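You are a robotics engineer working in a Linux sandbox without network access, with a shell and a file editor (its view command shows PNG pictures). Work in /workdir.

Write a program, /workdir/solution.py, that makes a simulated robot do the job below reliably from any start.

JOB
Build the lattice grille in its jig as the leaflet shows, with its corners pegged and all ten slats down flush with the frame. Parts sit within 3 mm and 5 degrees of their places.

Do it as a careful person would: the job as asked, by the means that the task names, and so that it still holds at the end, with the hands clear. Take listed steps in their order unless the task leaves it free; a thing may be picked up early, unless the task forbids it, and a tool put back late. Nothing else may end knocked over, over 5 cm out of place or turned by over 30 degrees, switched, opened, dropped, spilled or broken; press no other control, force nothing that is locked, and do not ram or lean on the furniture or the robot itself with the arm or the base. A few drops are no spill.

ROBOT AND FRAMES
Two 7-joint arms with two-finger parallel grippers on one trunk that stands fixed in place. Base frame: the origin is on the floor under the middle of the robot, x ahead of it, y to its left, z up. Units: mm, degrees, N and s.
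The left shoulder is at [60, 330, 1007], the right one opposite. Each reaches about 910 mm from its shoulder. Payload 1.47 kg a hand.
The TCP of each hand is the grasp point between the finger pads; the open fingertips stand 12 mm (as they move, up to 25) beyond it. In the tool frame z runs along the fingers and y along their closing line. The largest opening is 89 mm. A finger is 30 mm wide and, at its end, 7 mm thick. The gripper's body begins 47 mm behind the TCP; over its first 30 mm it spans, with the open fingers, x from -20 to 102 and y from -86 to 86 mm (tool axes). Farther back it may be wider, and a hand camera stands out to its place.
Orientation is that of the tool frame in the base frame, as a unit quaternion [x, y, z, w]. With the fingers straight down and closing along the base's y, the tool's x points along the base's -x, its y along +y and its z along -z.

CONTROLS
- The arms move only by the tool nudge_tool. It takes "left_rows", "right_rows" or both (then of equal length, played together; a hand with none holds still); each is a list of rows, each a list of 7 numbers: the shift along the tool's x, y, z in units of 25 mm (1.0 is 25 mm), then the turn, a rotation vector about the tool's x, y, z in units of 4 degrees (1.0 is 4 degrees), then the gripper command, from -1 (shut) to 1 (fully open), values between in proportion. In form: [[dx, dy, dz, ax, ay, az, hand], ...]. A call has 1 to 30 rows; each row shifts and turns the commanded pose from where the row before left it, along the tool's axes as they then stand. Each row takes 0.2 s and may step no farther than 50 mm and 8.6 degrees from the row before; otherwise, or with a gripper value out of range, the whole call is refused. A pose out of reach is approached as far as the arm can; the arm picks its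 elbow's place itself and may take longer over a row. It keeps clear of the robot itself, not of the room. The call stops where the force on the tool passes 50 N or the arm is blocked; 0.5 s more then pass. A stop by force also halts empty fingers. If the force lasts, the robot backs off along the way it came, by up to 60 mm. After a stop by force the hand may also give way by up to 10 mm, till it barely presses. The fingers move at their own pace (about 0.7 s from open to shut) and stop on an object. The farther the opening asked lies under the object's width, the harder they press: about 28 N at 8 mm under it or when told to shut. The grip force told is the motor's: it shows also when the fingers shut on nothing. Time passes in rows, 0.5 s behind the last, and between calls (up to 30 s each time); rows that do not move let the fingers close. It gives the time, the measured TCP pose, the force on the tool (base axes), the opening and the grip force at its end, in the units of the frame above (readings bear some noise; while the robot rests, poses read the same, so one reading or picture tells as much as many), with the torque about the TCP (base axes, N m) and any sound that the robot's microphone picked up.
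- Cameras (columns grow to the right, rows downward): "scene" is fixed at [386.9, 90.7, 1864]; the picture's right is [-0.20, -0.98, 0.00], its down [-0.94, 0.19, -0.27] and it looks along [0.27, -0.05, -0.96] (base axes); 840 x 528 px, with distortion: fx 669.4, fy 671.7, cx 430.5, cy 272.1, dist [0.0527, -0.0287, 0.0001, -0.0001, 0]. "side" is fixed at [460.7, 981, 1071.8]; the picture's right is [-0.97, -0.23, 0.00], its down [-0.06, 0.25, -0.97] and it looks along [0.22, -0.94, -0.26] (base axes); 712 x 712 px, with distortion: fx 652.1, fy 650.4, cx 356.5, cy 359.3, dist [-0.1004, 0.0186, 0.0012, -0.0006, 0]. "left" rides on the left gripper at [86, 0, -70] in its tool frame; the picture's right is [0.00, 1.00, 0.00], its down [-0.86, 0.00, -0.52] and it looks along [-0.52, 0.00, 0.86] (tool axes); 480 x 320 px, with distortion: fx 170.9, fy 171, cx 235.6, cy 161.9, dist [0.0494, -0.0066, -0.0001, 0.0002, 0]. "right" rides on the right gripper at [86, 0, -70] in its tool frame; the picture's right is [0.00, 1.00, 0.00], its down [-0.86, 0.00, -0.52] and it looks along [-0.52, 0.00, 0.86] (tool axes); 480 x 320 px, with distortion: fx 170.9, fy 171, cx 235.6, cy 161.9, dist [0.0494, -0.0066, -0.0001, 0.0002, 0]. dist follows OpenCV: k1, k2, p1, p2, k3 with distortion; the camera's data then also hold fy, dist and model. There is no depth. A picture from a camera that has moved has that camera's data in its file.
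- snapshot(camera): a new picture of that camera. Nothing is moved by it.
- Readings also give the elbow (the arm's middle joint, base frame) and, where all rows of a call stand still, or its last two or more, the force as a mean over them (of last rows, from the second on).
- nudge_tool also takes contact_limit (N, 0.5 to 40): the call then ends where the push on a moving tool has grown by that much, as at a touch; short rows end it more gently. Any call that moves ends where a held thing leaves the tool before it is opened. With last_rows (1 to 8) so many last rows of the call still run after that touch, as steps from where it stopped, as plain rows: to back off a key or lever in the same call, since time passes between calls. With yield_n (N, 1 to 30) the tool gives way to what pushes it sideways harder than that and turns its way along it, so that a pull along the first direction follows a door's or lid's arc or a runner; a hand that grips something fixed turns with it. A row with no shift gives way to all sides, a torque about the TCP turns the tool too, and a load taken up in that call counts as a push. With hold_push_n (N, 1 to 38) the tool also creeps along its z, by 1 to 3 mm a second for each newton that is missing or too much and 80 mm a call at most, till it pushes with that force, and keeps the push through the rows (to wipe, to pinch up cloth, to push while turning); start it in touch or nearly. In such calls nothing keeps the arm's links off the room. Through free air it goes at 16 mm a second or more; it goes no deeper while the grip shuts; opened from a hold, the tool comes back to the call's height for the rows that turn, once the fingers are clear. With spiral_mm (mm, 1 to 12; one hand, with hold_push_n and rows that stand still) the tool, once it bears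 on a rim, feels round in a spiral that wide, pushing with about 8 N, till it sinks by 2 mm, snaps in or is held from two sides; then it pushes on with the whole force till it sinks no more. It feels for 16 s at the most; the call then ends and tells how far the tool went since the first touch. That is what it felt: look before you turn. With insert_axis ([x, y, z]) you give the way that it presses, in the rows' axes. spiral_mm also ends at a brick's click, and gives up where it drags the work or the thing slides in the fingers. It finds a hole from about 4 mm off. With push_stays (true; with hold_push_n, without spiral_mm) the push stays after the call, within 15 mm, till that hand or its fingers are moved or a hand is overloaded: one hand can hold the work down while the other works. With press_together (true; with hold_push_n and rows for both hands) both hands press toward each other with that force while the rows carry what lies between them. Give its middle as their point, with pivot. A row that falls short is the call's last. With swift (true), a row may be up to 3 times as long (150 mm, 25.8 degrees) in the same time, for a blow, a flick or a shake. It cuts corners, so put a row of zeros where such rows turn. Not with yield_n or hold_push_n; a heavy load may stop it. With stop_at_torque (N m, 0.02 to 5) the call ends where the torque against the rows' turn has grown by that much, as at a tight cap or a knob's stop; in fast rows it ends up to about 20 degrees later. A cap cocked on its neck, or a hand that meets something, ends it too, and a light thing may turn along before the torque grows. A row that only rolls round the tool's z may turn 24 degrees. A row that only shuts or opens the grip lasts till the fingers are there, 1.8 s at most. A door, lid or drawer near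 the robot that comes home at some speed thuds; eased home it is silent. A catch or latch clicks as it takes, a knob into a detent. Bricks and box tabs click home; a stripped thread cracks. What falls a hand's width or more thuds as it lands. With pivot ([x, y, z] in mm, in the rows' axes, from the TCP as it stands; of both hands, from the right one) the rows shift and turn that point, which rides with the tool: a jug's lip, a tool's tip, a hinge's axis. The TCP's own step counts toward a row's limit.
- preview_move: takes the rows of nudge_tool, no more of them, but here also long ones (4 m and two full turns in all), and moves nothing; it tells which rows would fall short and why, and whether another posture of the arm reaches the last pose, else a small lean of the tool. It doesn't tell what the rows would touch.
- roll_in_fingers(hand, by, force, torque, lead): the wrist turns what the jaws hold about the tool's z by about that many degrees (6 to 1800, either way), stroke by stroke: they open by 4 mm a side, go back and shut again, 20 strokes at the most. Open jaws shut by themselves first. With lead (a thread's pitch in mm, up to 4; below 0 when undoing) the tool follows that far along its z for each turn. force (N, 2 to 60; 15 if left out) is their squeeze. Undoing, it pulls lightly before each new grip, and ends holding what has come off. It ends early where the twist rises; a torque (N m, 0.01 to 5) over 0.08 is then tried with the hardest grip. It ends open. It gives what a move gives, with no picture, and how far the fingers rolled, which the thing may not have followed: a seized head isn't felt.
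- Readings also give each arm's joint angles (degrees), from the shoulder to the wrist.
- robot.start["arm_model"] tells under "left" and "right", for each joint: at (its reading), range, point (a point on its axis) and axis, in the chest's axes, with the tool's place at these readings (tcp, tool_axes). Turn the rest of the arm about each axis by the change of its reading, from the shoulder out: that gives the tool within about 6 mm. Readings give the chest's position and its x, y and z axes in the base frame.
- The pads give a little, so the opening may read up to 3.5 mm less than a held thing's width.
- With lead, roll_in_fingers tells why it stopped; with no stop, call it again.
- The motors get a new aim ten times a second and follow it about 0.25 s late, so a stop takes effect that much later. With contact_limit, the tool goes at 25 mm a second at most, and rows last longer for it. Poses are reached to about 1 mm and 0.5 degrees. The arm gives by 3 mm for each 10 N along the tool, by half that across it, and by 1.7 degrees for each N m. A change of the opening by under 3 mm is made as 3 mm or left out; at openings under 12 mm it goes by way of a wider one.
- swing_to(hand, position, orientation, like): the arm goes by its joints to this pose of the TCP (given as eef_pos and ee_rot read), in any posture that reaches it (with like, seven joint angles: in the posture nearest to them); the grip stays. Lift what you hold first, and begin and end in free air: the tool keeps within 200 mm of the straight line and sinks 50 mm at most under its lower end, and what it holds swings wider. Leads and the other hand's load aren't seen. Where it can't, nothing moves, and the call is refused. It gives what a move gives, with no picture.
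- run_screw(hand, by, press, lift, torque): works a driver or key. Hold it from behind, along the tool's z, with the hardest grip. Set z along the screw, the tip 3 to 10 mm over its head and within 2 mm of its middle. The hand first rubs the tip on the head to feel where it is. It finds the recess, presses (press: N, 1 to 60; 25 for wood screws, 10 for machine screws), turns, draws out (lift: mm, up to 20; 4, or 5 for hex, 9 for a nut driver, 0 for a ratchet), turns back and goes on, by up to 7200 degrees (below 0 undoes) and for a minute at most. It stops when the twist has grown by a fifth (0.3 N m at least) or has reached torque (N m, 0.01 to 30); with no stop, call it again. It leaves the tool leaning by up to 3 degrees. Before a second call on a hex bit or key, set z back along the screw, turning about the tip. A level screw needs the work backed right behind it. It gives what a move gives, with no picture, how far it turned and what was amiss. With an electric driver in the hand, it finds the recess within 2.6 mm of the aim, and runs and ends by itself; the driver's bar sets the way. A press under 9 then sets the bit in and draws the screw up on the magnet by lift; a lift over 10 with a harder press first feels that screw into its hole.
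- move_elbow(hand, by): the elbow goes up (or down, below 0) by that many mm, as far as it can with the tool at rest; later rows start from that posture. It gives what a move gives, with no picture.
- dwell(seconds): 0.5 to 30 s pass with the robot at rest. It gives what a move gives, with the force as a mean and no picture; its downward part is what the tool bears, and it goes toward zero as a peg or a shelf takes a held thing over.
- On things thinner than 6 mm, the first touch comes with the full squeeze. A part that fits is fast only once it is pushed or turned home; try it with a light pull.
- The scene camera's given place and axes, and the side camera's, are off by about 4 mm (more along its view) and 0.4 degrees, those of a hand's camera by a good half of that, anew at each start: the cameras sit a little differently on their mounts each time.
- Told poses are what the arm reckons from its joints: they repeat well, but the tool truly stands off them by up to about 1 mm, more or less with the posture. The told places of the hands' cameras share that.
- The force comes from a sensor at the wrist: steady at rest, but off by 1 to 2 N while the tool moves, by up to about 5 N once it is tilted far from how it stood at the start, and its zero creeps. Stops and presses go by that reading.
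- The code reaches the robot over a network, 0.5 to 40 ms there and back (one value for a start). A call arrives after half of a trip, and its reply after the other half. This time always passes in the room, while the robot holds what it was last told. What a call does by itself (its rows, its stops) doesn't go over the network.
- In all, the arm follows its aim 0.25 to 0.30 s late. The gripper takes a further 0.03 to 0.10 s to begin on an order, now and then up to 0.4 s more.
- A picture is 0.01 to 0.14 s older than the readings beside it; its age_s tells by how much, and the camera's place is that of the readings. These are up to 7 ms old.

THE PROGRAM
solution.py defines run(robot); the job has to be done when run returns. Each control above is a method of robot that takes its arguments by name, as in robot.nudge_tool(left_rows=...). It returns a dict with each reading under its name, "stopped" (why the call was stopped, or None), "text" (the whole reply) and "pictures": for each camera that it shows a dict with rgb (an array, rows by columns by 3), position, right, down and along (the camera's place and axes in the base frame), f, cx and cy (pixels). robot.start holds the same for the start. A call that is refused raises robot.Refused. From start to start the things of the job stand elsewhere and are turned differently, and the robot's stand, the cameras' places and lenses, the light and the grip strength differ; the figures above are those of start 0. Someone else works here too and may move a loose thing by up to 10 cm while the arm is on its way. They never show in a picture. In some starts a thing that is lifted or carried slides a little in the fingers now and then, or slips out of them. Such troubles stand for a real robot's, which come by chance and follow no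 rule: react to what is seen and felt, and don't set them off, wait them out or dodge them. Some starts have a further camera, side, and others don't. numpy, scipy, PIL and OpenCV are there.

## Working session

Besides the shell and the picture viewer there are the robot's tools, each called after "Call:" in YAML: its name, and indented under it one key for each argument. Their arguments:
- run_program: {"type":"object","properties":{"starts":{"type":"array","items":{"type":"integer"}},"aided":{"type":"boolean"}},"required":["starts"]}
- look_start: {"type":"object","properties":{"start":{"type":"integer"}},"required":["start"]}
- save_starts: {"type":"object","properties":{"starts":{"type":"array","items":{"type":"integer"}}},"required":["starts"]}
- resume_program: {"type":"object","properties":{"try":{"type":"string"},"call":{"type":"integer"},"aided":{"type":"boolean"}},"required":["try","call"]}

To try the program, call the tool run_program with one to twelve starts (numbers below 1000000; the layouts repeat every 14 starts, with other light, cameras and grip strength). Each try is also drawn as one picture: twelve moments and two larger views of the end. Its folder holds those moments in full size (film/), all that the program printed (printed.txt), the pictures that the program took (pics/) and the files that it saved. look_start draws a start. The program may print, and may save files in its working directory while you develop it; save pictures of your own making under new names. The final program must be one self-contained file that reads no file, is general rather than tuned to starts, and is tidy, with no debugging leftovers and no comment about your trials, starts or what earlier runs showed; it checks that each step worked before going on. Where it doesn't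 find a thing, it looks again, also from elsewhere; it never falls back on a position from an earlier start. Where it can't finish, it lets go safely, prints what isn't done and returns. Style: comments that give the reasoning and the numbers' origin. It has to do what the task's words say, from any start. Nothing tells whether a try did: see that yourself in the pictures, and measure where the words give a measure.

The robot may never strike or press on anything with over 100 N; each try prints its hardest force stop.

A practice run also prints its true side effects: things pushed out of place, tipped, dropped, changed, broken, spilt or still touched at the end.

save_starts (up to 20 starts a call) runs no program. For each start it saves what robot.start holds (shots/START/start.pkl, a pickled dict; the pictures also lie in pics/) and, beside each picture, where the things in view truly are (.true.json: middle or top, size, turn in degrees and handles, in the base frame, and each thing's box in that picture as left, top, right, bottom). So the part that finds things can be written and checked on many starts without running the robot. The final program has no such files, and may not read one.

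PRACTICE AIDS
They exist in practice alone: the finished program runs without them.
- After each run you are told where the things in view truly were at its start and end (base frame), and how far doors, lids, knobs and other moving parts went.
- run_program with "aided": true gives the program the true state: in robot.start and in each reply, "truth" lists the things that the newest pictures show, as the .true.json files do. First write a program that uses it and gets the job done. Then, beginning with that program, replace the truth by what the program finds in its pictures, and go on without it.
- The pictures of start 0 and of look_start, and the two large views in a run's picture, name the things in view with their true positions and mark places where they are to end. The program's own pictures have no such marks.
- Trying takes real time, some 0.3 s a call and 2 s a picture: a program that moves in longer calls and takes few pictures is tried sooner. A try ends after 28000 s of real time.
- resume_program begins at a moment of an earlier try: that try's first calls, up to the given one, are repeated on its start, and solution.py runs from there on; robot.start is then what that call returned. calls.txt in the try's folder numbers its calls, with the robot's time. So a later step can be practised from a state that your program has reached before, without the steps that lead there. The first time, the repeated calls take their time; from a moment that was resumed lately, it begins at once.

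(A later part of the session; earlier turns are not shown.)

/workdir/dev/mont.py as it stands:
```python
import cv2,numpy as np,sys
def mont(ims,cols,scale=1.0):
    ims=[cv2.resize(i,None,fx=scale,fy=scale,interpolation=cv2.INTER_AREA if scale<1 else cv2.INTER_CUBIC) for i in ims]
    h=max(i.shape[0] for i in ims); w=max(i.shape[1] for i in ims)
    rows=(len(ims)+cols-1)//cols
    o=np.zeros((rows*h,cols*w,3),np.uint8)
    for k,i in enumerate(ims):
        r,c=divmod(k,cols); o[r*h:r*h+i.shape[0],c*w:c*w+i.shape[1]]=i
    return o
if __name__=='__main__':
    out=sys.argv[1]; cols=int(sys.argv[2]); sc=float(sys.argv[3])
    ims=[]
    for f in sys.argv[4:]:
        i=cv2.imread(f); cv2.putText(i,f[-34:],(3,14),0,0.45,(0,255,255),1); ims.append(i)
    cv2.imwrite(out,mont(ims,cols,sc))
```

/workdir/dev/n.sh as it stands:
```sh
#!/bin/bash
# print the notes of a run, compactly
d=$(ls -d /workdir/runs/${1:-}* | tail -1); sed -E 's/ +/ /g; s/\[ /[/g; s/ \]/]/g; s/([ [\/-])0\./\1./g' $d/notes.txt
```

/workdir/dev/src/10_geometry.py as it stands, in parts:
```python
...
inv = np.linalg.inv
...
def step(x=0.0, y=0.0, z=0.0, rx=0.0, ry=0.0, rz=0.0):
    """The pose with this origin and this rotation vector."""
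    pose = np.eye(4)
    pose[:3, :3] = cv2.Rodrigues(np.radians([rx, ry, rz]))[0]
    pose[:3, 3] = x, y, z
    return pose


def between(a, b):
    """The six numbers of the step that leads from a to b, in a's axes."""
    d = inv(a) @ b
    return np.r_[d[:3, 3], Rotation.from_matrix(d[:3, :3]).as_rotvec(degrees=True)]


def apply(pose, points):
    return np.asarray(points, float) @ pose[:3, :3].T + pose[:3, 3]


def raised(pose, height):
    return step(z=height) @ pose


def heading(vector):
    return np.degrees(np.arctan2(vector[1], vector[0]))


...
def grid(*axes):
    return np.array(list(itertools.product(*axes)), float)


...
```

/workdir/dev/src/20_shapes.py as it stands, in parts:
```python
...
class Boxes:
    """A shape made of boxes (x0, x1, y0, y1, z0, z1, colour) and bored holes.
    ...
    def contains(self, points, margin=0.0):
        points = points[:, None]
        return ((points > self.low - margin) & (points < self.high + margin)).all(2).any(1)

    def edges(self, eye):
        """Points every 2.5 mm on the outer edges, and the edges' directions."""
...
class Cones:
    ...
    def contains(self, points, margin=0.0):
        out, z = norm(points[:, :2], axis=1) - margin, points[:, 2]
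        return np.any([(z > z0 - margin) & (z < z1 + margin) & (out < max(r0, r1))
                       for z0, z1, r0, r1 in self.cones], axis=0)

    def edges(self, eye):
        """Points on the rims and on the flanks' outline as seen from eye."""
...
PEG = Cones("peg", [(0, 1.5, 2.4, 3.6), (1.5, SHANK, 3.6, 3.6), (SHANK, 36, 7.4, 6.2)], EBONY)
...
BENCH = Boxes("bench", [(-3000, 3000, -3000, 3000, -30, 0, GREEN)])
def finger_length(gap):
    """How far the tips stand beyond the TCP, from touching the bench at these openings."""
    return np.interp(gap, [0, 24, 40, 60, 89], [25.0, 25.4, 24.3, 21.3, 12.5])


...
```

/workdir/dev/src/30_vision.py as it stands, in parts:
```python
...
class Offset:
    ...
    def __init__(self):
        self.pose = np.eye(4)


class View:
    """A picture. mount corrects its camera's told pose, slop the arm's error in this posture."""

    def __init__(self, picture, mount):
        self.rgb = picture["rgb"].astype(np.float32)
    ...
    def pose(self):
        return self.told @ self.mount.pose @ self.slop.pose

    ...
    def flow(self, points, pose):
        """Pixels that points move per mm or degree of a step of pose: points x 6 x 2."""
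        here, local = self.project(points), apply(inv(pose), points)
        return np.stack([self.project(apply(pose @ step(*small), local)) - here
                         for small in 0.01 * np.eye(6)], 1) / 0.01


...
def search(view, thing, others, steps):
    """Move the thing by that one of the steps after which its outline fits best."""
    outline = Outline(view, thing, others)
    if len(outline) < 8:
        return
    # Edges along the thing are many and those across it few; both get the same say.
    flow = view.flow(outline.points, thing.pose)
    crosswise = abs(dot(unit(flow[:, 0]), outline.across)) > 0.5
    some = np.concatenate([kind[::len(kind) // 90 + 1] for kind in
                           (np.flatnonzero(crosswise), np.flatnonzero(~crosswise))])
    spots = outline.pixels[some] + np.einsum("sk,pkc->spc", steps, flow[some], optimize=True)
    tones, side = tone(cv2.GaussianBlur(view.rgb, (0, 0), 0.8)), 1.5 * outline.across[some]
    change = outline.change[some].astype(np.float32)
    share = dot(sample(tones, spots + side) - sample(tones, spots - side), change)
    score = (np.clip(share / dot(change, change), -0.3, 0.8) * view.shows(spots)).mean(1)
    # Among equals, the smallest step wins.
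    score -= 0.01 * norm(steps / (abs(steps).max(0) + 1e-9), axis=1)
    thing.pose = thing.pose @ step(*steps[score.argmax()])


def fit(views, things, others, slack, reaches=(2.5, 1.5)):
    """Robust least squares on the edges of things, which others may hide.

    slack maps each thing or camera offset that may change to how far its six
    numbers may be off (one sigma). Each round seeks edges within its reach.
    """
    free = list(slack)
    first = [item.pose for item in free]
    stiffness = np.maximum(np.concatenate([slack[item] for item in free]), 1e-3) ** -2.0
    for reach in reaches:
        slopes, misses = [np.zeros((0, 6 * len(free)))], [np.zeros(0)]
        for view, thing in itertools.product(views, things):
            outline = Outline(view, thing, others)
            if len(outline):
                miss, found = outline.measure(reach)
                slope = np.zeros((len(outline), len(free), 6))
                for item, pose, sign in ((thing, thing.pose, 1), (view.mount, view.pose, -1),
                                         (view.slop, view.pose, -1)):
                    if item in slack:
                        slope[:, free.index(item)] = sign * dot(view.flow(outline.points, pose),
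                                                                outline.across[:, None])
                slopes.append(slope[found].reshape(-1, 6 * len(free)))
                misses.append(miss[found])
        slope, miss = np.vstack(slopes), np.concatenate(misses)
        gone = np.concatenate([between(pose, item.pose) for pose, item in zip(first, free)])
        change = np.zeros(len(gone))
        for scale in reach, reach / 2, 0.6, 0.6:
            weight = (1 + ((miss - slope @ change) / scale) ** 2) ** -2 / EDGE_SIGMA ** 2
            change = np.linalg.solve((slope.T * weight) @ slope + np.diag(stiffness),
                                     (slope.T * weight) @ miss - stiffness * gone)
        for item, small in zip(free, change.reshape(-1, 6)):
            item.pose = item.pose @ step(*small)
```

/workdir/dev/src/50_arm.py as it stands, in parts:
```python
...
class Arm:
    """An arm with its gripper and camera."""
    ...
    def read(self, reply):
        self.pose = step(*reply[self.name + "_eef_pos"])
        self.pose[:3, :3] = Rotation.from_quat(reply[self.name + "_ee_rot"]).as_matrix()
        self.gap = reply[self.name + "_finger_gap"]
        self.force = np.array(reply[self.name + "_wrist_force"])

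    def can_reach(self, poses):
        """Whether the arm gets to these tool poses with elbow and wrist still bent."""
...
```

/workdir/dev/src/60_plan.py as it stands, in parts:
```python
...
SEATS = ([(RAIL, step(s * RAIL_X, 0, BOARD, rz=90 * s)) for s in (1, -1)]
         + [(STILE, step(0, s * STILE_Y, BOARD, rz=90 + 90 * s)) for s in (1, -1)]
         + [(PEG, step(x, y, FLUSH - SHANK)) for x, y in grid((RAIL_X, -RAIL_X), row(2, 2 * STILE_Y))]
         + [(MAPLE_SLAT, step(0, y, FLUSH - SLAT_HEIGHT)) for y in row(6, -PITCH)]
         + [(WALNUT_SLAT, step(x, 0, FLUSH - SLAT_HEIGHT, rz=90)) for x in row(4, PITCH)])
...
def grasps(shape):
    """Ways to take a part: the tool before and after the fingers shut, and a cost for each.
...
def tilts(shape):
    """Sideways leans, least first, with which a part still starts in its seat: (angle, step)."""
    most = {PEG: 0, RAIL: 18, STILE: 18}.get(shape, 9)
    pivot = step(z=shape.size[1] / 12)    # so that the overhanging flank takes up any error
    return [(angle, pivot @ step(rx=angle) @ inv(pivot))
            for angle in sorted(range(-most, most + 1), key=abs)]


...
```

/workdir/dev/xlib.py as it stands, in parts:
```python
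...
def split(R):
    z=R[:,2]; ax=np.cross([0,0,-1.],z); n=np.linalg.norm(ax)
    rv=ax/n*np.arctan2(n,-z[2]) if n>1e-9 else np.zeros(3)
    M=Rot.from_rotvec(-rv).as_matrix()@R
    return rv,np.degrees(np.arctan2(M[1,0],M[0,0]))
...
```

```bash
cd /workdir; cat dev/lib.py; python - <<'E'
import pickle,glob,numpy as np
for d in sorted(glob.glob('runs/014*')):
    L=pickle.load(open(d+'/log.pkl','rb'))
    print(d, 'grip force', sorted({round(max(r.get('left_finger_force',0),r.get('right_finger_force',0))) for n,k,r in L})[-3:])
    for i,(n,k,r) in enumerate(L):
        if r.get('stopped') and 'left the tool' in r['stopped']:
            h='left' if 'left_rows' in k else 'right'
            for j in range(i-5,i+3):
                n,k,r=L[j]
                if 'time' in r: print('  ',j,n,len(k.get(h+'_rows',[])),r['time'],r[h+'_eef_pos'],r[h+'_finger_gap'],r[h+'_finger_force'],r[h+'_wrist_force'],[l for l in r['text'].splitlines() if 'sound' in l.lower() or 'thud' in l])
    
E
```

```text
"""dev: load the sources as one namespace"""
import glob,pickle,json,sys,os
for _f in sorted(glob.glob('/workdir/dev/src/[1-9]*.py')): exec(compile(open(_f).read(),_f,'exec'))
from mont import mont
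np.set_printoptions(precision=2,suppress=True,linewidth=170)
SHAPES={'long frame rail':RAIL,'short frame stile':STILE,'maple slat':MAPLE_SLAT,'walnut slat':WALNUT_SLAT,'corner peg':PEG}
def shot(s):
    st=pickle.load(open(f'/workdir/shots/{s}/start.pkl','rb')); th={}
    for f in glob.glob(f'/workdir/shots/{s}/pics/*.true.json'):
        for t in json.load(open(f))['things']: th[t['name'],tuple(t['centre'])]=t
    return st,[Thing(SHAPES[t['name']],step(*t['centre'][:2],t['foot_top_z'][0],rz=t['yaw'])) for t in th.values()]
def draw(view,things,others,sc=2):
    im=cv2.resize(view.rgb[...,::-1].astype(np.uint8),None,fx=sc,fy=sc,interpolation=cv2.INTER_CUBIC)
    for t in things:
        o=Outline(view,t,others)
        if len(o):
            m,f=o.measure(1.5)
            for p,ok in zip(o.pixels,f&(abs(m)<1)): cv2.circle(im,tuple(((p+.5)*sc-.5).round().astype(int).tolist()),1,(0,255,255) if ok else (0,0,255),-1)
    return im
_SH = {s.name: s for s in (RAIL, STILE, PEG, MAPLE_SLAT, WALNUT_SLAT, JIG, BENCH, PEG_BLOCK, MAPLE_RACK, WALNUT_RACK)}
@functools.cache
def _keep(): return pickle.load(open('/workdir/dev/keep.pkl','rb'))
def kept(n):
    d=_keep()[n]; v=View.__new__(View); v.rgb=d['rgb'].astype(np.float32); v.matrix=d['matrix']; v.distortion=d['distortion']; v.told=d['pose']; v.mount=Offset(); v.slop=Offset()
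    v.screens=[Thing(gripper_shape(g,2),p) for g,p in d['screens']]; w=[Thing(_SH[a],p) for a,p in d['world']]
    return v,w[d['k']],w
runs/014_start1 grip force [27, 28, 29]
runs/014_start2 grip force [27, 28, 29]
   532 nudge_tool 5 700.7 [696.1, 387.0, 783.8] 19.2 0.0 [0.6, 0.0, -0.2] []
   533 nudge_tool 1 701.6 [696.0, 387.0, 783.7] 7.9 28.1 [0.3, -0.1, -0.3] []
   534 nudge_tool 4 703.0 [696.4, 386.9, 815.7] 7.9 27.9 [0.5, 0.1, -0.5] []
   535 dwell 0 704.3 [696.5, 386.7, 815.3] 7.9 27.8 [0.3, 0.1, -0.6] []
   537 nudge_tool 15 706.2 [703.0, 285.5, 855.2] 0.0 20.8 [0.3, 0.0, -0.2] []
   538 nudge_tool 0 709.2 [703.0, 285.7, 855.2] 0.0 20.0 [0.4, -0.1, -0.2] []
   539 dwell 0 710.5 [703.0, 285.6, 855.2] 0.0 20.0 [0.3, 0.1, -0.1] []
runs/014_start3 grip force [27, 28, 29]
   96 nudge_tool 8 173.2 [821.3, -313.4, 775.3] 37.7 0.0 [-0.1, -0.3, 0.3] []
   97 nudge_tool 1 174.3 [821.4, -313.2, 777.2] 24.1 28.1 [0.1, -0.5, 1.5] []
   98 nudge_tool 4 175.7 [820.4, -313.5, 807.0] 24.1 28.0 [0.2, -0.3, -0.6] []
   99 dwell 0 177.0 [820.3, -313.3, 807.6] 24.1 28.6 [0.0, -0.6, -0.5] []
   101 nudge_tool 28 178.6 [811.9, -289.3, 851.6] 0.0 23.1 [0.1, -0.6, 0.5] []
   102 nudge_tool 30 185.3 [781.3, -207.1, 832.3] 0.0 22.0 [0.1, -0.6, 0.5] []
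   103 nudge_tool 30 191.9 [750.7, -124.8, 814.1] 0.0 22.6 [0.4, -0.6, 0.5] []
runs/014_start4 grip force [27, 28, 29]
   66 nudge_tool 6 129.4 [780.9, 289.4, 776.3] 37.6 0.1 [-0.1, 0.0, 0.1] []
   67 nudge_tool 1 131.2 [780.9, 289.5, 777.3] 24.0 28.1 [-0.4, 0.3, 2.0] []
   68 nudge_tool 5 132.8 [780.7, 290.1, 809.0] 24.0 27.8 [0.1, -0.1, -1.2] []
   69 dwell 0 134.1 [780.7, 290.1, 808.7] 24.0 28.1 [0.1, 0.0, -1.2] []
   71 nudge_tool 16 135.8 [740.8, 210.3, 854.0] 0.0 22.0 [0.0, -0.4, 0.2] []
   72 dwell 0 137.1 [740.7, 210.4, 853.9] 0.0 22.9 [0.0, -0.1, 0.1] []
   394 nudge_tool 5 559.0 [705.6, -261.8, 784.0] 19.2 0.0 [-0.2, 0.1, 0.1] []
   395 nudge_tool 1 560.2 [705.5, -261.8, 784.0] 8.0 28.1 [-0.1, 0.1, 0.2] []
   396 nudge_tool 4 561.6 [706.2, -262.3, 816.4] 8.0 28.2 [0.0, 0.5, -0.2] []
   397 dwell 0 562.9 [706.0, -262.3, 816.2] 8.0 28.0 [0.0, 0.4, -0.2] []
   399 nudge_tool 15 565.0 [717.4, -145.8, 854.1] 0.0 20.2 [-0.3, 0.0, -0.2] []
   400 dwell 0 566.3 [717.4, -146.1, 854.0] 0.0 20.6 [0.0, 0.3, -0.1] []
runs/014_start5 grip force [27, 28, 29]
runs/014_start6 grip force [27, 28, 29]
```

View /workdir/runs/014_start4/film.png

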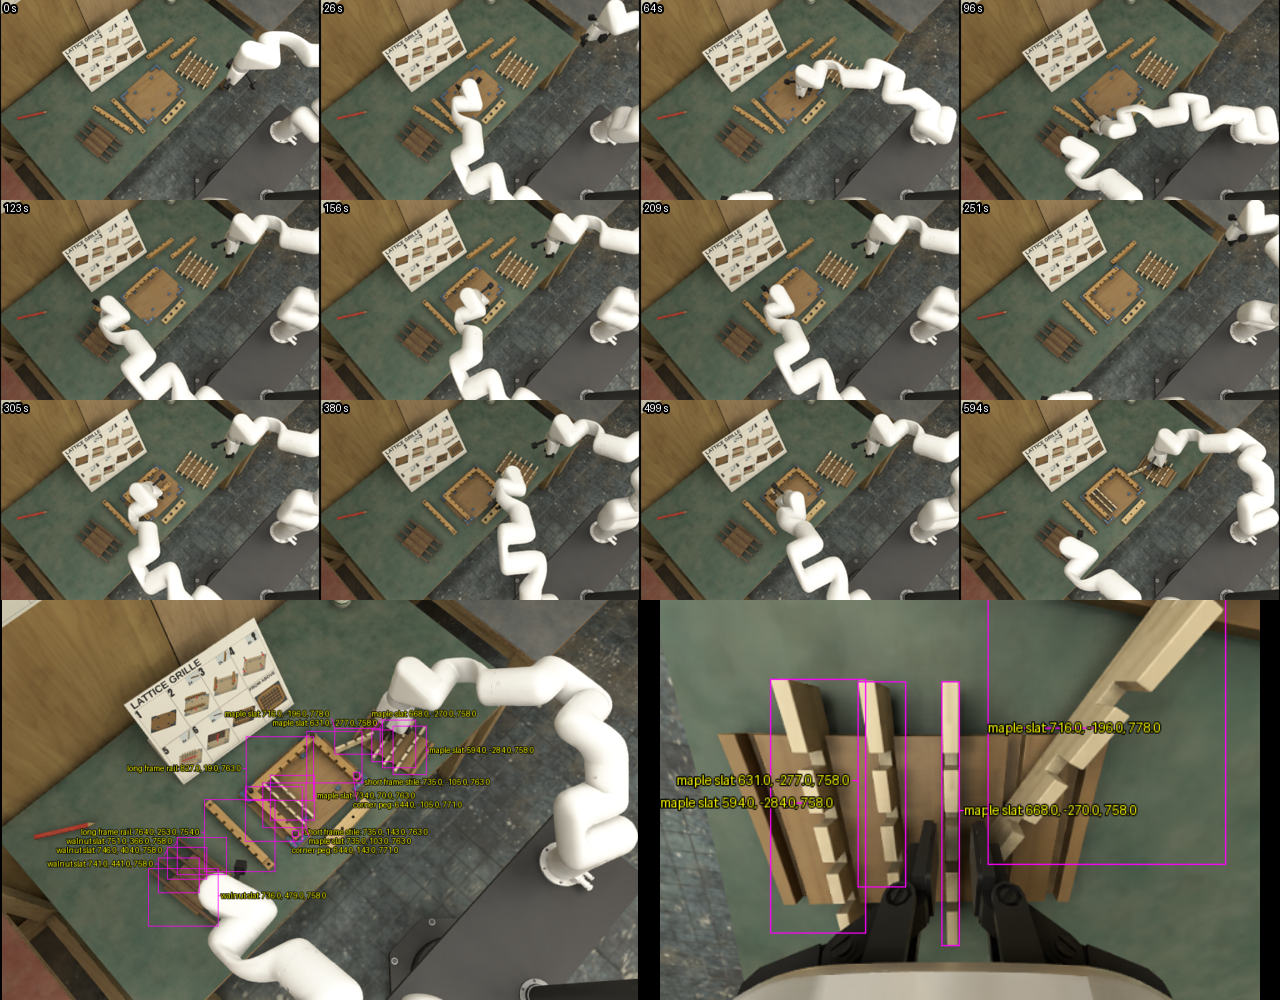

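```bash
cd /workdir; python - <<'E'
import re,glob,numpy as np
for d in sorted(glob.glob('runs/014*')):
    print(d); cur=''
    for l in open(d+'/notes.txt'):
        m=re.search(r'sight (\w+)',l)
        if m: cur=m.group(1)
        m=re.search(r'(held|sight \D+|placed) \[([^\]]*)\]',l)
        if m:
            v=np.array(m.group(2).split(),float); k=m.group(1)
            if (k=='held' and (abs(v[[0,2]]).max()>(2.6 if cur in('walnut','stile') else 1.5) or abs(v[4])>(3 if cur=='walnut' else 1.6))) or (k[0]=='s' and abs(v[:2]).max()>3) or (k=='placed' and abs(v[:3]).max()>1.3): print('  ',cur,re.sub(' +',' ',l.strip())[:130])
E
```

```text
runs/014_start1
   stile [141] held [ 0.2 1.93 3.33 10.76 0.34 -0.22] #27 116/0.87/0.20
   maple [334] held [-0.17 -0.18 0.51 0. 1.64 0.03] #79 45/0.96/0.08
   maple [424] held [ 0.78 0.02 -0.58 -0. -5.98 -0.04] #103 58/0.97/0.11
   walnut [558] held [ 2.47 -0.37 -0.38 0.03 3.45 0.26] #146 65/0.58/0.27 #147 172/0.78/0.21
runs/014_start2
   maple [318] held [-0.68 0.06 -0.44 -0. -2.28 -0.05] #73 54/0.91/0.09
   maple [321] held [-1.13 0.32 -1.69 -0. -1.86 -0.08] #74 56/0.95/0.15
   maple [457] sight maple slat [ 0.2 -3.53 0.11 -0. 0. -0.15] #110 180/0.96/0.17 true[-0.74 0.27 -0.33] y-107 t0
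   walnut [545] held [-0.58 0.45 -2.86 -0.01 3.31 0.23] #138 61/0.18/0.60 #139 143/0.04/0.62
runs/014_start3
   stile [111] sight stile [ -3.01 -12.23 -0.14 0. -0. -0.71] #19 184/0.10/0.52 true[ 182.51 -277.14 -9.13] y-81 t0
runs/014_start4
   rail [76] held [-1.68 -1.45 -5.34 0.02 7.26 0.64] #12 98/0.19/0.23
   rail [80] held [-6.57 -0.76 -2.88 0. 4.38 0.16] #13 107/0.23/0.42
   rail [84] held [ 2.35 -0.18 -0.24 -0. -0.27 0.15] #14 111/0.18/0.16
   rail [87] held [ 0. -0.82 -1.5 0. 2.53 -0.09] #15 113/0.14/0.06
   maple [341] held [-0.28 -0.08 0.4 -0. -2.21 0.14] #76 54/0.93/0.15
   maple [351] held [ 0.85 0.1 -1.58 -0. 1.06 -0.17] #79 49/0.98/0.13
   maple [355] placed [ 0.54 0.26 -2.51 -0. 0.46 0.01] #80 141/0.82/0.12 true[-0.2 -1.28 0.3 ] y0 t1
   maple [371] held [ 0.75 0.21 -0.75 0. 3.25 0.12] #84 52/0.90/0.10
   maple [381] held [-1.29 0.38 -0.64 -0. -3.22 -0.18] #87 48/0.94/0.09
   maple [385] placed [-0.89 0.21 -1.98 0. -0.99 -0.1 ] #88 140/0.81/0.13 true[-0.65 -0.41 -0.24] y180 t1
runs/014_start5
   stile [168] held [-0.95 5.93 3.17 19.5 0.41 -0.01] #31 142/0.88/0.20
   peg [284] sight peg [ 0.21 3.23 -0.05 -0. 0. 0. ] #62 26/1.00/0.14 true[ 0.12 1.09 -0.11] y-97 t0
   maple [352] held [ 1.33 -1.18 1.87 0.01 0.62 0.15] #80 56/1.00/0.12
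runs/014_start6
   rail [43] held [ 0.82 -0.16 -1.61 0. -0.69 0.15] #3 141/0.96/0.13
   stile [157] held [-0.03 5.28 2.74 17.75 0.65 0.35] #30 127/0.92/0.23
   maple [311] held [-0.45 -0.13 -0.15 0. -3.45 -0.08] #71 54/0.93/0.09
   maple [314] held [-3.23 0.72 -2.72 -0. -3.02 -0.06] #72 54/0.89/0.08
   maple [317] held [ 0.98 -0.32 -1.61 0. 0.07 0.04] #73 58/0.91/0.13
   maple [324] held [ 2.91 -0.42 -1.44 0.01 -2.26 0.07] #75 47/1.00/0.12
   maple [328] placed [ 0.95 0.31 2.56 -0. -0.11 0.18] #76 128/0.83/0.12 true[-0.58 0.59 7.97] y0 t8
   walnut [578] held [-0. -0.23 1.24 0. -3.21 0.22] #151 28/0.86/0.20
   walnut [610] held [-0. -0.46 1.41 0. -3.95 -0.17] #162 26/0.92/0.11
   walnut [615] held [-0.45 1.22 -1.8 0.03 3.95 0.09] #163 66/0.52/0.69 #164 174/0.78/0.25
```

```bash
cd /workdir; dev/n.sh 014_start6 | cut -c1-170 | awk -F'[][]' '$2>=300 && $2<=360'; dev/n.sh 014_start1 | cut -c1-170 | awk -F'[][]' '$2>=418 && $2<=442'; cat dev/crop.py;  python dev/crop.py 014_start6 240 0 480 560 0.7 4 70 71 72 73 74 75 76 84
```

```text
[303] sight maple slat [1.98 -.51 -.59 -. -. -.04] #69 167/.95/.18 true[-.81 -.45 -.08] y-98 t0
[306] sight maple slat [.03 .28 -.1 -. -. .01] #70 142/.92/.18 true[-.53 -.52 .02] y-98 t0
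[308] gap 8.1 [-.1 -.2 .1]
[311] held [-.45 -.13 -.15 . -3.45 -.08] #71 54/.93/.09
[311] seat maple slat left tilt 0
[314] held [-3.23 .72 -2.72 -. -3.02 -.06] #72 54/.89/.08
[317] held [.98 -.32 -1.61 . .07 .04] #73 58/.91/.13
[317] above [-.58 .63 27.45 -.02 .39 -.01]
[321] held [.52 . -1.01 .01 -. -.1] #74 54/.93/.07
[321] dipped [-.61 .71 21.54 .32 .2 -.05] [4.1 -.1 3.9]
[322] STOP row 8 ( touch
[324] held [2.91 -.42 -1.44 .01 -2.26 .07] #75 47/1.00/.12
[324] down [1.04 .13 5.06 .31 -1.7 .01] [.8 . .3]
[328] placed [.95 .31 2.56 -. -.11 .18] #76 128/.83/.12 true[-.58 .59 7.97] y0 t8
[329] == checkpoint 329 built 9
[333] sight maple slat [.46 -.4 -.36 -. . .1] #77 165/.94/.14 true[-.68 1.25 -.31] y-98 t0
[336] sight maple slat [-.03 .13 .01 . . .01] #78 151/.95/.14 true[-.54 1.27 -.32] y-98 t0
[338] gap 8.1 [-.9 -.2 .2]
[341] held [.16 -.72 -.26 .01 1.06 .36] #79 58/.98/.07
[341] seat maple slat right tilt 0
[344] held [.74 -.07 -.34 . .74 .02] #80 53/.96/.06
[347] held [.06 -.13 -.04 .01 -.11 .03] #81 56/.98/.08
[347] above [-.16 .21 27.17 .21 .05 .12]
[351] held [-.07 .14 .28 . -.21 -.] #82 56/.98/.08
[351] dipped [-.07 .24 20.2 .31 -.17 .14] [-.7 -.1 -.2]
[354] held [-.95 .56 -.76 . -.45 -.1] #83 47/.91/.09
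[354] down [-1. .07 .83 .24 -.4 -.02] [. . 2.6]
[358] placed [-.55 .03 .18 -. -.01 .05] #84 139/.85/.16 true[.13 -.39 -.65] y-180 t0
[359] == checkpoint 359 built 10
[421] held [.13 .11 .28 . -.18 -.16] #102 56/.98/.14
[421] dipped [.83 .04 21.35 -. -.22 .15] [-1.7 -.1 2.5]
[422] STOP row 7 ( touch
[424] held [.78 .02 -.58 -. -5.98 -.04] #103 58/.97/.11
[424] down [.63 .34 9.48 .01 -6.15 .02] [-.3 .2 .1]
[428] placed [.47 .2 -.4 . .32 -.18] #104 154/.78/.09 true[-.18 .77 .43] y180 t0
[429] == checkpoint 429 built 13
[433] sight maple slat [-.97 -2.44 .09 -. . .01] #105 178/.96/.15 true[-.72 .9 -.26] y-93 t0
[436] sight maple slat [-.14 -.03 .11 -. . -.03] #106 174/.98/.17 true[-.74 1.04 -.37] y-93 t0
[438] gap 8.0 [-.1 -.1 .2]
[441] held [.11 -.7 -.1 .01 .38 -.04] #107 64/.97/.14
[441] seat maple slat right tilt 0
"""crop.py run x0 y0 w h scale cols n..."""
import sys,glob,cv2
from mont import mont
d=sorted(glob.glob('/workdir/runs/%s*'%sys.argv[1]))[-1]; x,y,w,h=map(int,sys.argv[2:6]); ims=[]
for n in sys.argv[8:]:
    i=cv2.imread(glob.glob(d+'/seen/%03d*'%int(n))[0])[y:y+h,x:x+w].copy(); cv2.putText(i,n,(3,22),0,0.8,(255,255,255),2); ims.append(i)
cv2.imwrite('/workdir/dev/out/a.png',mont(ims,int(sys.argv[7]),float(sys.argv[6])))
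```

View /workdir/dev/out/a.png

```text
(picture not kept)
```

```bash
cd /workdir/dev; cp -r src src_v1; cat t5.py | head -40; cat replay.py; python - <<'E'
from lib import *
L=pickle.load(open('/workdir/runs/014_start4/log.pkl','rb'))
st=L[0][2]
for j in st['arm_model']['left']['joints'] if 'joints' in st['arm_model']['left'] else st['arm_model']['left']: print(j)
T=[r for n,k,r in L if r.get('truth')][-1]['truth']; print([t for t in T if t['tilt']>5])
print(st['pictures'].keys())
class R: start=st
arms=[Arm(R,'left'),Arm(R,'right')]; jig=step(735,20,740)
for shape,seat in SEATS:
    poses,holds,costs=grasps(shape); out=[]
    for arm in arms:
        best=None
        for angle,tilt in tilts(shape):
            ok=np.any([arm.can_reach(jig@seat@step(rz=t)@tilt@holds)&arm.can_reach(raised(jig@seat@step(rz=t)@tilt@holds,30)) for t in shape.turns],0)
            if ok.any(): best=(angle,round(costs[ok].min(),1)); break
        out.append(best)
    print(shape.name,seat[:2,3],out)
E
```

```text
from lib import *
import time
class R: pass
def describe(c,shape):
    if not c: return 'NONE'
    g=c.grasp; flip=g[0,0]<0; M=(step(rz=180*flip)@g@inv(DOWN))[:3,:3]; roll,mp,_=Rotation.from_matrix(M).as_euler('XYZ',degrees=True)
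    t=next(t for t in tilts(shape) if c.arm.can_reach(c.goal@step(rx=t)@g) and c.arm.can_reach(raised(c.goal@step(rx=t)@g,30)))
    if shape is PEG: return '%s p%.0f'%(c.arm.name[0],180-tilt_of(g))
    return '%s s%.0f p%.0f'%(c.arm.name[0],g[0,3]/33.4,-mp)+(' r%.0f'%roll if abs(roll)>1 else '')+(' T%d'%t if t else '')
def worlds():
    if os.path.exists('worlds.pkl'): return pickle.load(open('worlds.pkl','rb'))
    W={}
    for s in range(14):
        st,th=shot(s); v=View(st['pictures']['scene'],Offset()); w=[Thing(BENCH,step(z=740))]; d=[]
        for shape in JIG,loaded(MAPLE_RACK,MAPLE_SLAT,6),loaded(WALNUT_RACK,WALNUT_SLAT,4),PEG_BLOCK:
            t=Thing(shape,step(z=740)); find(v,t,w); w.append(t)
            if 'rack' in shape.name: d.append(np.mean([q.pose[:2,3] for q in th if q.shape.name[:3]==shape.name[:3]],0)-t.pose[:2,3])
        W[s]=[step(*np.mean(d,0))@t.pose for t in w[1:]]
    pickle.dump(W,open('worlds.pkl','wb')); return W
def layout(s):
    st,th=shot(s); r=R(); r.start=st; arms=[Arm(r,'left'),Arm(r,'right')]
    P=worlds()[s]; jig=Thing(JIG,step(*P[0][:3,3]))
    world=[Thing(BENCH,step(z=740)),jig]+[Thing(a,b) for a,b in zip((MAPLE_RACK,WALNUT_RACK,PEG_BLOCK),P[1:])]
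    loose=[t for t in th if t.shape is not PEG]+[Thing(PEG,P[3]@step(x,0,3)) for x in row(4,46)]
    return arms,jig,world+loose,loose
if __name__=='__main__':
  for s in range(14):
    arms,jig,world,loose=layout(s); line='%2d x%d'%(s,jig.pose[0,3]); t0=time.process_time()
    for shape,seat in SEATS:
        goal=jig.pose@seat; line+=' |'
        for k in range(40):
            O=[(best_start(arms,t,goal,[o for o in world if o is not t]),t) for t in loose if t.shape is shape]
            ok=[o for o in O if o[0]]
            if not ok:
                t=min((o[1] for o in O),key=lambda t:t.pose[0,3])
                if shape is STILE: t.pose=t.pose@step(y=-10); line+='<'; continue
                line+='NONE'; break
            c,t=min(ok,key=lambda o:o[0].cost); line+=describe(c,shape); t.pose=c.goal
            if norm((c.goal-goal)[:3,3])<1: break
            line+=' > '
"""replay.py run [NAME=value ...]: the present code on the logged replies of a run"""
import sys,glob,os,pickle,shutil
d=sorted(glob.glob('/workdir/runs/%s*'%sys.argv[1]))[-1]
for _f in sorted(glob.glob('/workdir/dev/src/[1-9]*.py'))+['/workdir/dev/devkit.py']: exec(compile(open(_f).read(),_f,'exec'))
for l in open(d+'/solution.py'):
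    if l.startswith(('RESUME=','UPTO=')): exec(l)
for a in sys.argv[2:]: exec(a if '=' in a else open(a).read())
class End(BaseException): pass
class Replay:
    Refused=KeyError
    def __init__(s): s.L=pickle.load(open(d+'/log.pkl','rb')); s.start=s.L[0][2]; s.i=0
    def __getattr__(s,n):
        def call(**k):
            key=lambda n,k:(n,k.get('camera'),'left_rows' in k,'contact_limit' in k)
            if s.i+1>=len(s.L): raise End
            if key(n,k)!=key(*s.L[s.i+1][:2]):
                if n=='nudge_tool' and key(n,k)==key(*s.L[s.i][:2]): return s.L[s.i][2]
                if key(*s.L[s.i][:2])==key(*s.L[s.i+1][:2]): s.i+=1; return call(**k)
                print('diverged at',s.i+1,key(n,k),key(*s.L[s.i+1][:2])); raise End
            s.i+=1; return s.L[s.i][2]
        return call
shutil.rmtree('/workdir/runs/000_replay',ignore_errors=True); os.makedirs('/workdir/runs/000_replay'); os.chdir('/workdir/runs/000_replay')
try: run(Spy(Replay()))
except End: pass
at
range
point
axis
slides
tcp
tool_axes
[{'name': 'maple slat', 'centre': [716.0, -196.0, 778.0], 'size': [174.0, 8.0, 24.0], 'yaw': -106.0, 'tilt': 9, 'foot_top_z': [754.0, 802.0]}]
dict_keys(['scene', 'right', 'left', 'side'])
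rail [91.4  0. ] [(-14, np.float64(7.0)), (-16, np.float64(7.5))]
rail [-91.4   0. ] [(0, np.float64(0.0)), (0, np.float64(0.0))]
stile [  0. 125.] [(0, np.float64(0.0)), (0, np.float64(3.0))]
stile [   0. -125.] [(0, np.float64(2.0)), (0, np.float64(0.0))]
peg [  91.4 -125. ] [None, (0, np.float64(1.5))]
peg [ 91.4 125. ] [(0, np.float64(1.0)), None]
peg [ -91.4 -125. ] [(0, np.float64(0.0)), (0, np.float64(0.0))]
peg [-91.4 125. ] [(0, np.float64(0.0)), (0, np.float64(0.0))]
maple slat [ 0.  83.5] [(0, np.float64(0.0)), (0, np.float64(2.0))]
maple slat [ 0.  50.1] [(0, np.float64(0.0)), (0, np.float64(1.0))]
maple slat [ 0.  16.7] [(0, np.float64(0.0)), (0, np.float64(0.5))]
maple slat [  0.  -16.7] [(0, np.float64(0.0)), (0, np.float64(0.0))]
maple slat [  0.  -50.1] [(0, np.float64(0.5)), (0, np.float64(0.0))]
maple slat [  0.  -83.5] [(0, np.float64(1.0)), (0, np.float64(0.0))]
walnut slat [-50.1   0. ] [(0, np.float64(0.0)), (0, np.float64(0.0))]
walnut slat [-16.7   0. ] [(0, np.float64(0.0)), (0, np.float64(0.5))]
walnut slat [16.7  0. ] [(0, np.float64(2.0)), (0, np.float64(3.0))]
walnut slat [50.1  0. ] [(-3, np.float64(7.5)), (-4, np.float64(8.5))]
```

```bash
cd /workdir/dev; ls; python - <<'E'
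from lib import *
L=pickle.load(open('/workdir/runs/014_start4/log.pkl','rb'))
st=L[0][2]
print(st['arm_model']['left']['range'], st['arm_model']['right']['range'])
J=np.array([r['left_joint angles'] for n,k,r in L if 'left_joint angles' in r]); print(J.min(0),J.max(0))
J=np.array([r['right_joint angles'] for n,k,r in L if 'left_joint angles' in r]); print(J.min(0),J.max(0))
E
python - <<'E'
import re
def sub(f,a,b,n=1):
    s=open(f).read(); assert s.count(a)>=1,(f,a); open(f,'w').write(s.replace(a,b) if n==0 else s.replace(a,b,n))
f='/workdir/dev/src/20_shapes.py'
s=open(f).read(); i=s.index('@functools.cache\ndef gripper_shape')
s=s[:i]+'''@functools.cache
def gripper_shape(gap, margin, camera=True):
    """Pads, their backs, links, housing and camera, in tool axes, grown by margin."""
    tip, pad = finger_length(gap), gap / 2
    fingers = [(15.5, pad, pad + 7, tip - 40, tip - 3), (12, pad, pad + 7, tip - 3, tip),
               (8.5, pad, pad + 13.5, tip - 42, tip - 7.5), (15, pad, pad + 20, tip - 50, tip - 38),
               (15, min(pad, 12), pad + 32, -60, tip - 47), (9, pad, 54 + 0.36 * gap, -65, tip - 56)]
    boxes = [(-x, x, *sorted([s * y0, s * y1]), z0, z1)
             for x, y0, y1, z0, z1 in fingers for s in (-1, 1)]
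    boxes += [(-22, 22, -54, 54, -70, -45), (-37, 33, -56, 56, -150, -62)]
    boxes += [(33, 102, -22, 22, -110, -47)] * camera
    return Boxes("gripper", [(*box + margin * np.tile([-1, 1], 3), HOLE) for box in boxes])


class Thing:
    """A shape and where it is believed to be."""

    def __init__(self, shape, pose):
        self.shape, self.pose = shape, pose
        self.pivot = None     # while it is held: the frame between the pads, in its own

    def at(self, *point):
        return apply(self.pose, point)

    def corners(self):
        return apply(self.pose, grid(*self.shape.bounds.T))

    @property
    def centre(self):
        return self.at(*self.shape.bounds.mean(0))

    @property
    def axis(self):
        """The direction of its length."""
        return self.pose[:3, 2 if self.shape is PEG else 0]

    @property
    def frame(self):
        """The axes in which it shifts and turns: the grip's, or else level ones along it."""
        if self.pivot is None:
            return step(*self.centre, rz=heading(self.axis))
        return self.pose @ self.pivot

    def touches(self, others, margin):
        """Whether it comes within margin of any of the others."""
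        def enters(a, b):
            points = apply(inv(b.pose) @ a.pose, a.shape.edges(np.zeros(3))[0])
            low, high = b.shape.bounds + [[-margin], [margin]]
            return b.shape.contains(points[((points > low) & (points < high)).all(1)], margin).any()

        return any(enters(self, other) or other.shape is not BENCH and enters(other, self)
                   for other in others)
'''
open(f,'w').write(s)

f='/workdir/dev/src/10_geometry.py'
sub(f,'def heading(','''def stepped(pose, frame, six):
    """The pose after a step that is given in the axes of another frame."""
    return frame @ step(*six) @ inv(frame) @ pose


def heading(''')

f='/workdir/dev/src/30_vision.py'
sub(f,'''        self.pose = np.eye(4)

''','''        self.pose = np.eye(4)

    @property
    def frame(self):
        return self.pose

''')
sub(f,"flow = view.flow(outline.points, thing.pose)","flow = view.flow(outline.points, thing.frame)")
sub(f,"thing.pose = thing.pose @ step(*steps[score.argmax()])","thing.pose = stepped(thing.pose, thing.frame, steps[score.argmax()])")
sub(f,"first = [item.pose for item in free]\n","gone = np.zeros(6 * len(free))\n")
sub(f,"((thing, thing.pose, 1)","((thing, thing.frame, 1)")
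sub(f,"        gone = np.concatenate([between(pose, item.pose) for pose, item in zip(first, free)])\n","")
sub(f,"""        for item, small in zip(free, change.reshape(-1, 6)):
            item.pose = item.pose @ step(*small)""","""        gone += change
        for item, small in zip(free, change.reshape(-1, 6)):
            item.pose = stepped(item.pose, item.frame, small)""")
E
cat > sub.py <<'E'
def sub(f,a,b):
    import glob
    f=glob.glob('/workdir/dev/src/%s*'%f)[0] if f[0].isdigit() else f
    s=open(f).read(); assert s.count(a)==1,(f,a,s.count(a)); open(f,'w').write(s.replace(a,b))
E
```

```text
build.py
crop.py
devkit.py
e1.py
e2.py
e3.py
e4.py
e5.py
geo.json
geo.pkl
geo.py
keep.pkl
keep.py
lib.py
mont.py
n.sh
out
rect.py
replay.py
src
src_v1
t1.py
t2.py
t3.py
t4.py
t5.py
t6.py
tab.py
v0.py
worlds.pkl
xlib.py
[[-175.0, 175.0], [-116.0, 118.0], [-175.0, 175.0], [-3.0, 181.0], [-175.0, 175.0], [-95.0, 178.0], [-175.0, 175.0]] [[-175.0, 175.0], [-116.0, 118.0], [-175.0, 175.0], [-3.0, 181.0], [-175.0, 175.0], [-95.0, 178.0], [-175.0, 175.0]]
[ -54.   -14.2  -12.3   44.8  -46.    17.9 -104.2] [ 41.8  73.7  52.9 127.4   3.8  78.5 137.9]
[ -70.5  -32.3  -46.4   35.5  -43.9    5.6 -139.5] [ 79.6  85.3  69.3 121.8  15.7  87.6 123.9]
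```

```bash
cd /workdir/dev; grep -n "stepped\|def touches\|gone" src/*.py; ls sub.py
```

```text
src/10_geometry.py:40:def stepped(pose, frame, six):
src/20_shapes.py:230:    def touches(self, others, margin):
src/30_vision.py:187:    thing.pose = stepped(thing.pose, thing.frame, steps[score.argmax()])
src/30_vision.py:197:    gone = np.zeros(6 * len(free))
src/30_vision.py:214:        change = np.zeros(len(gone))
src/30_vision.py:218:                                     (slope.T * weight) @ miss - stiffness * gone)
src/30_vision.py:219:        gone += change
src/30_vision.py:221:            item.pose = stepped(item.pose, item.frame, small)
sub.py
```

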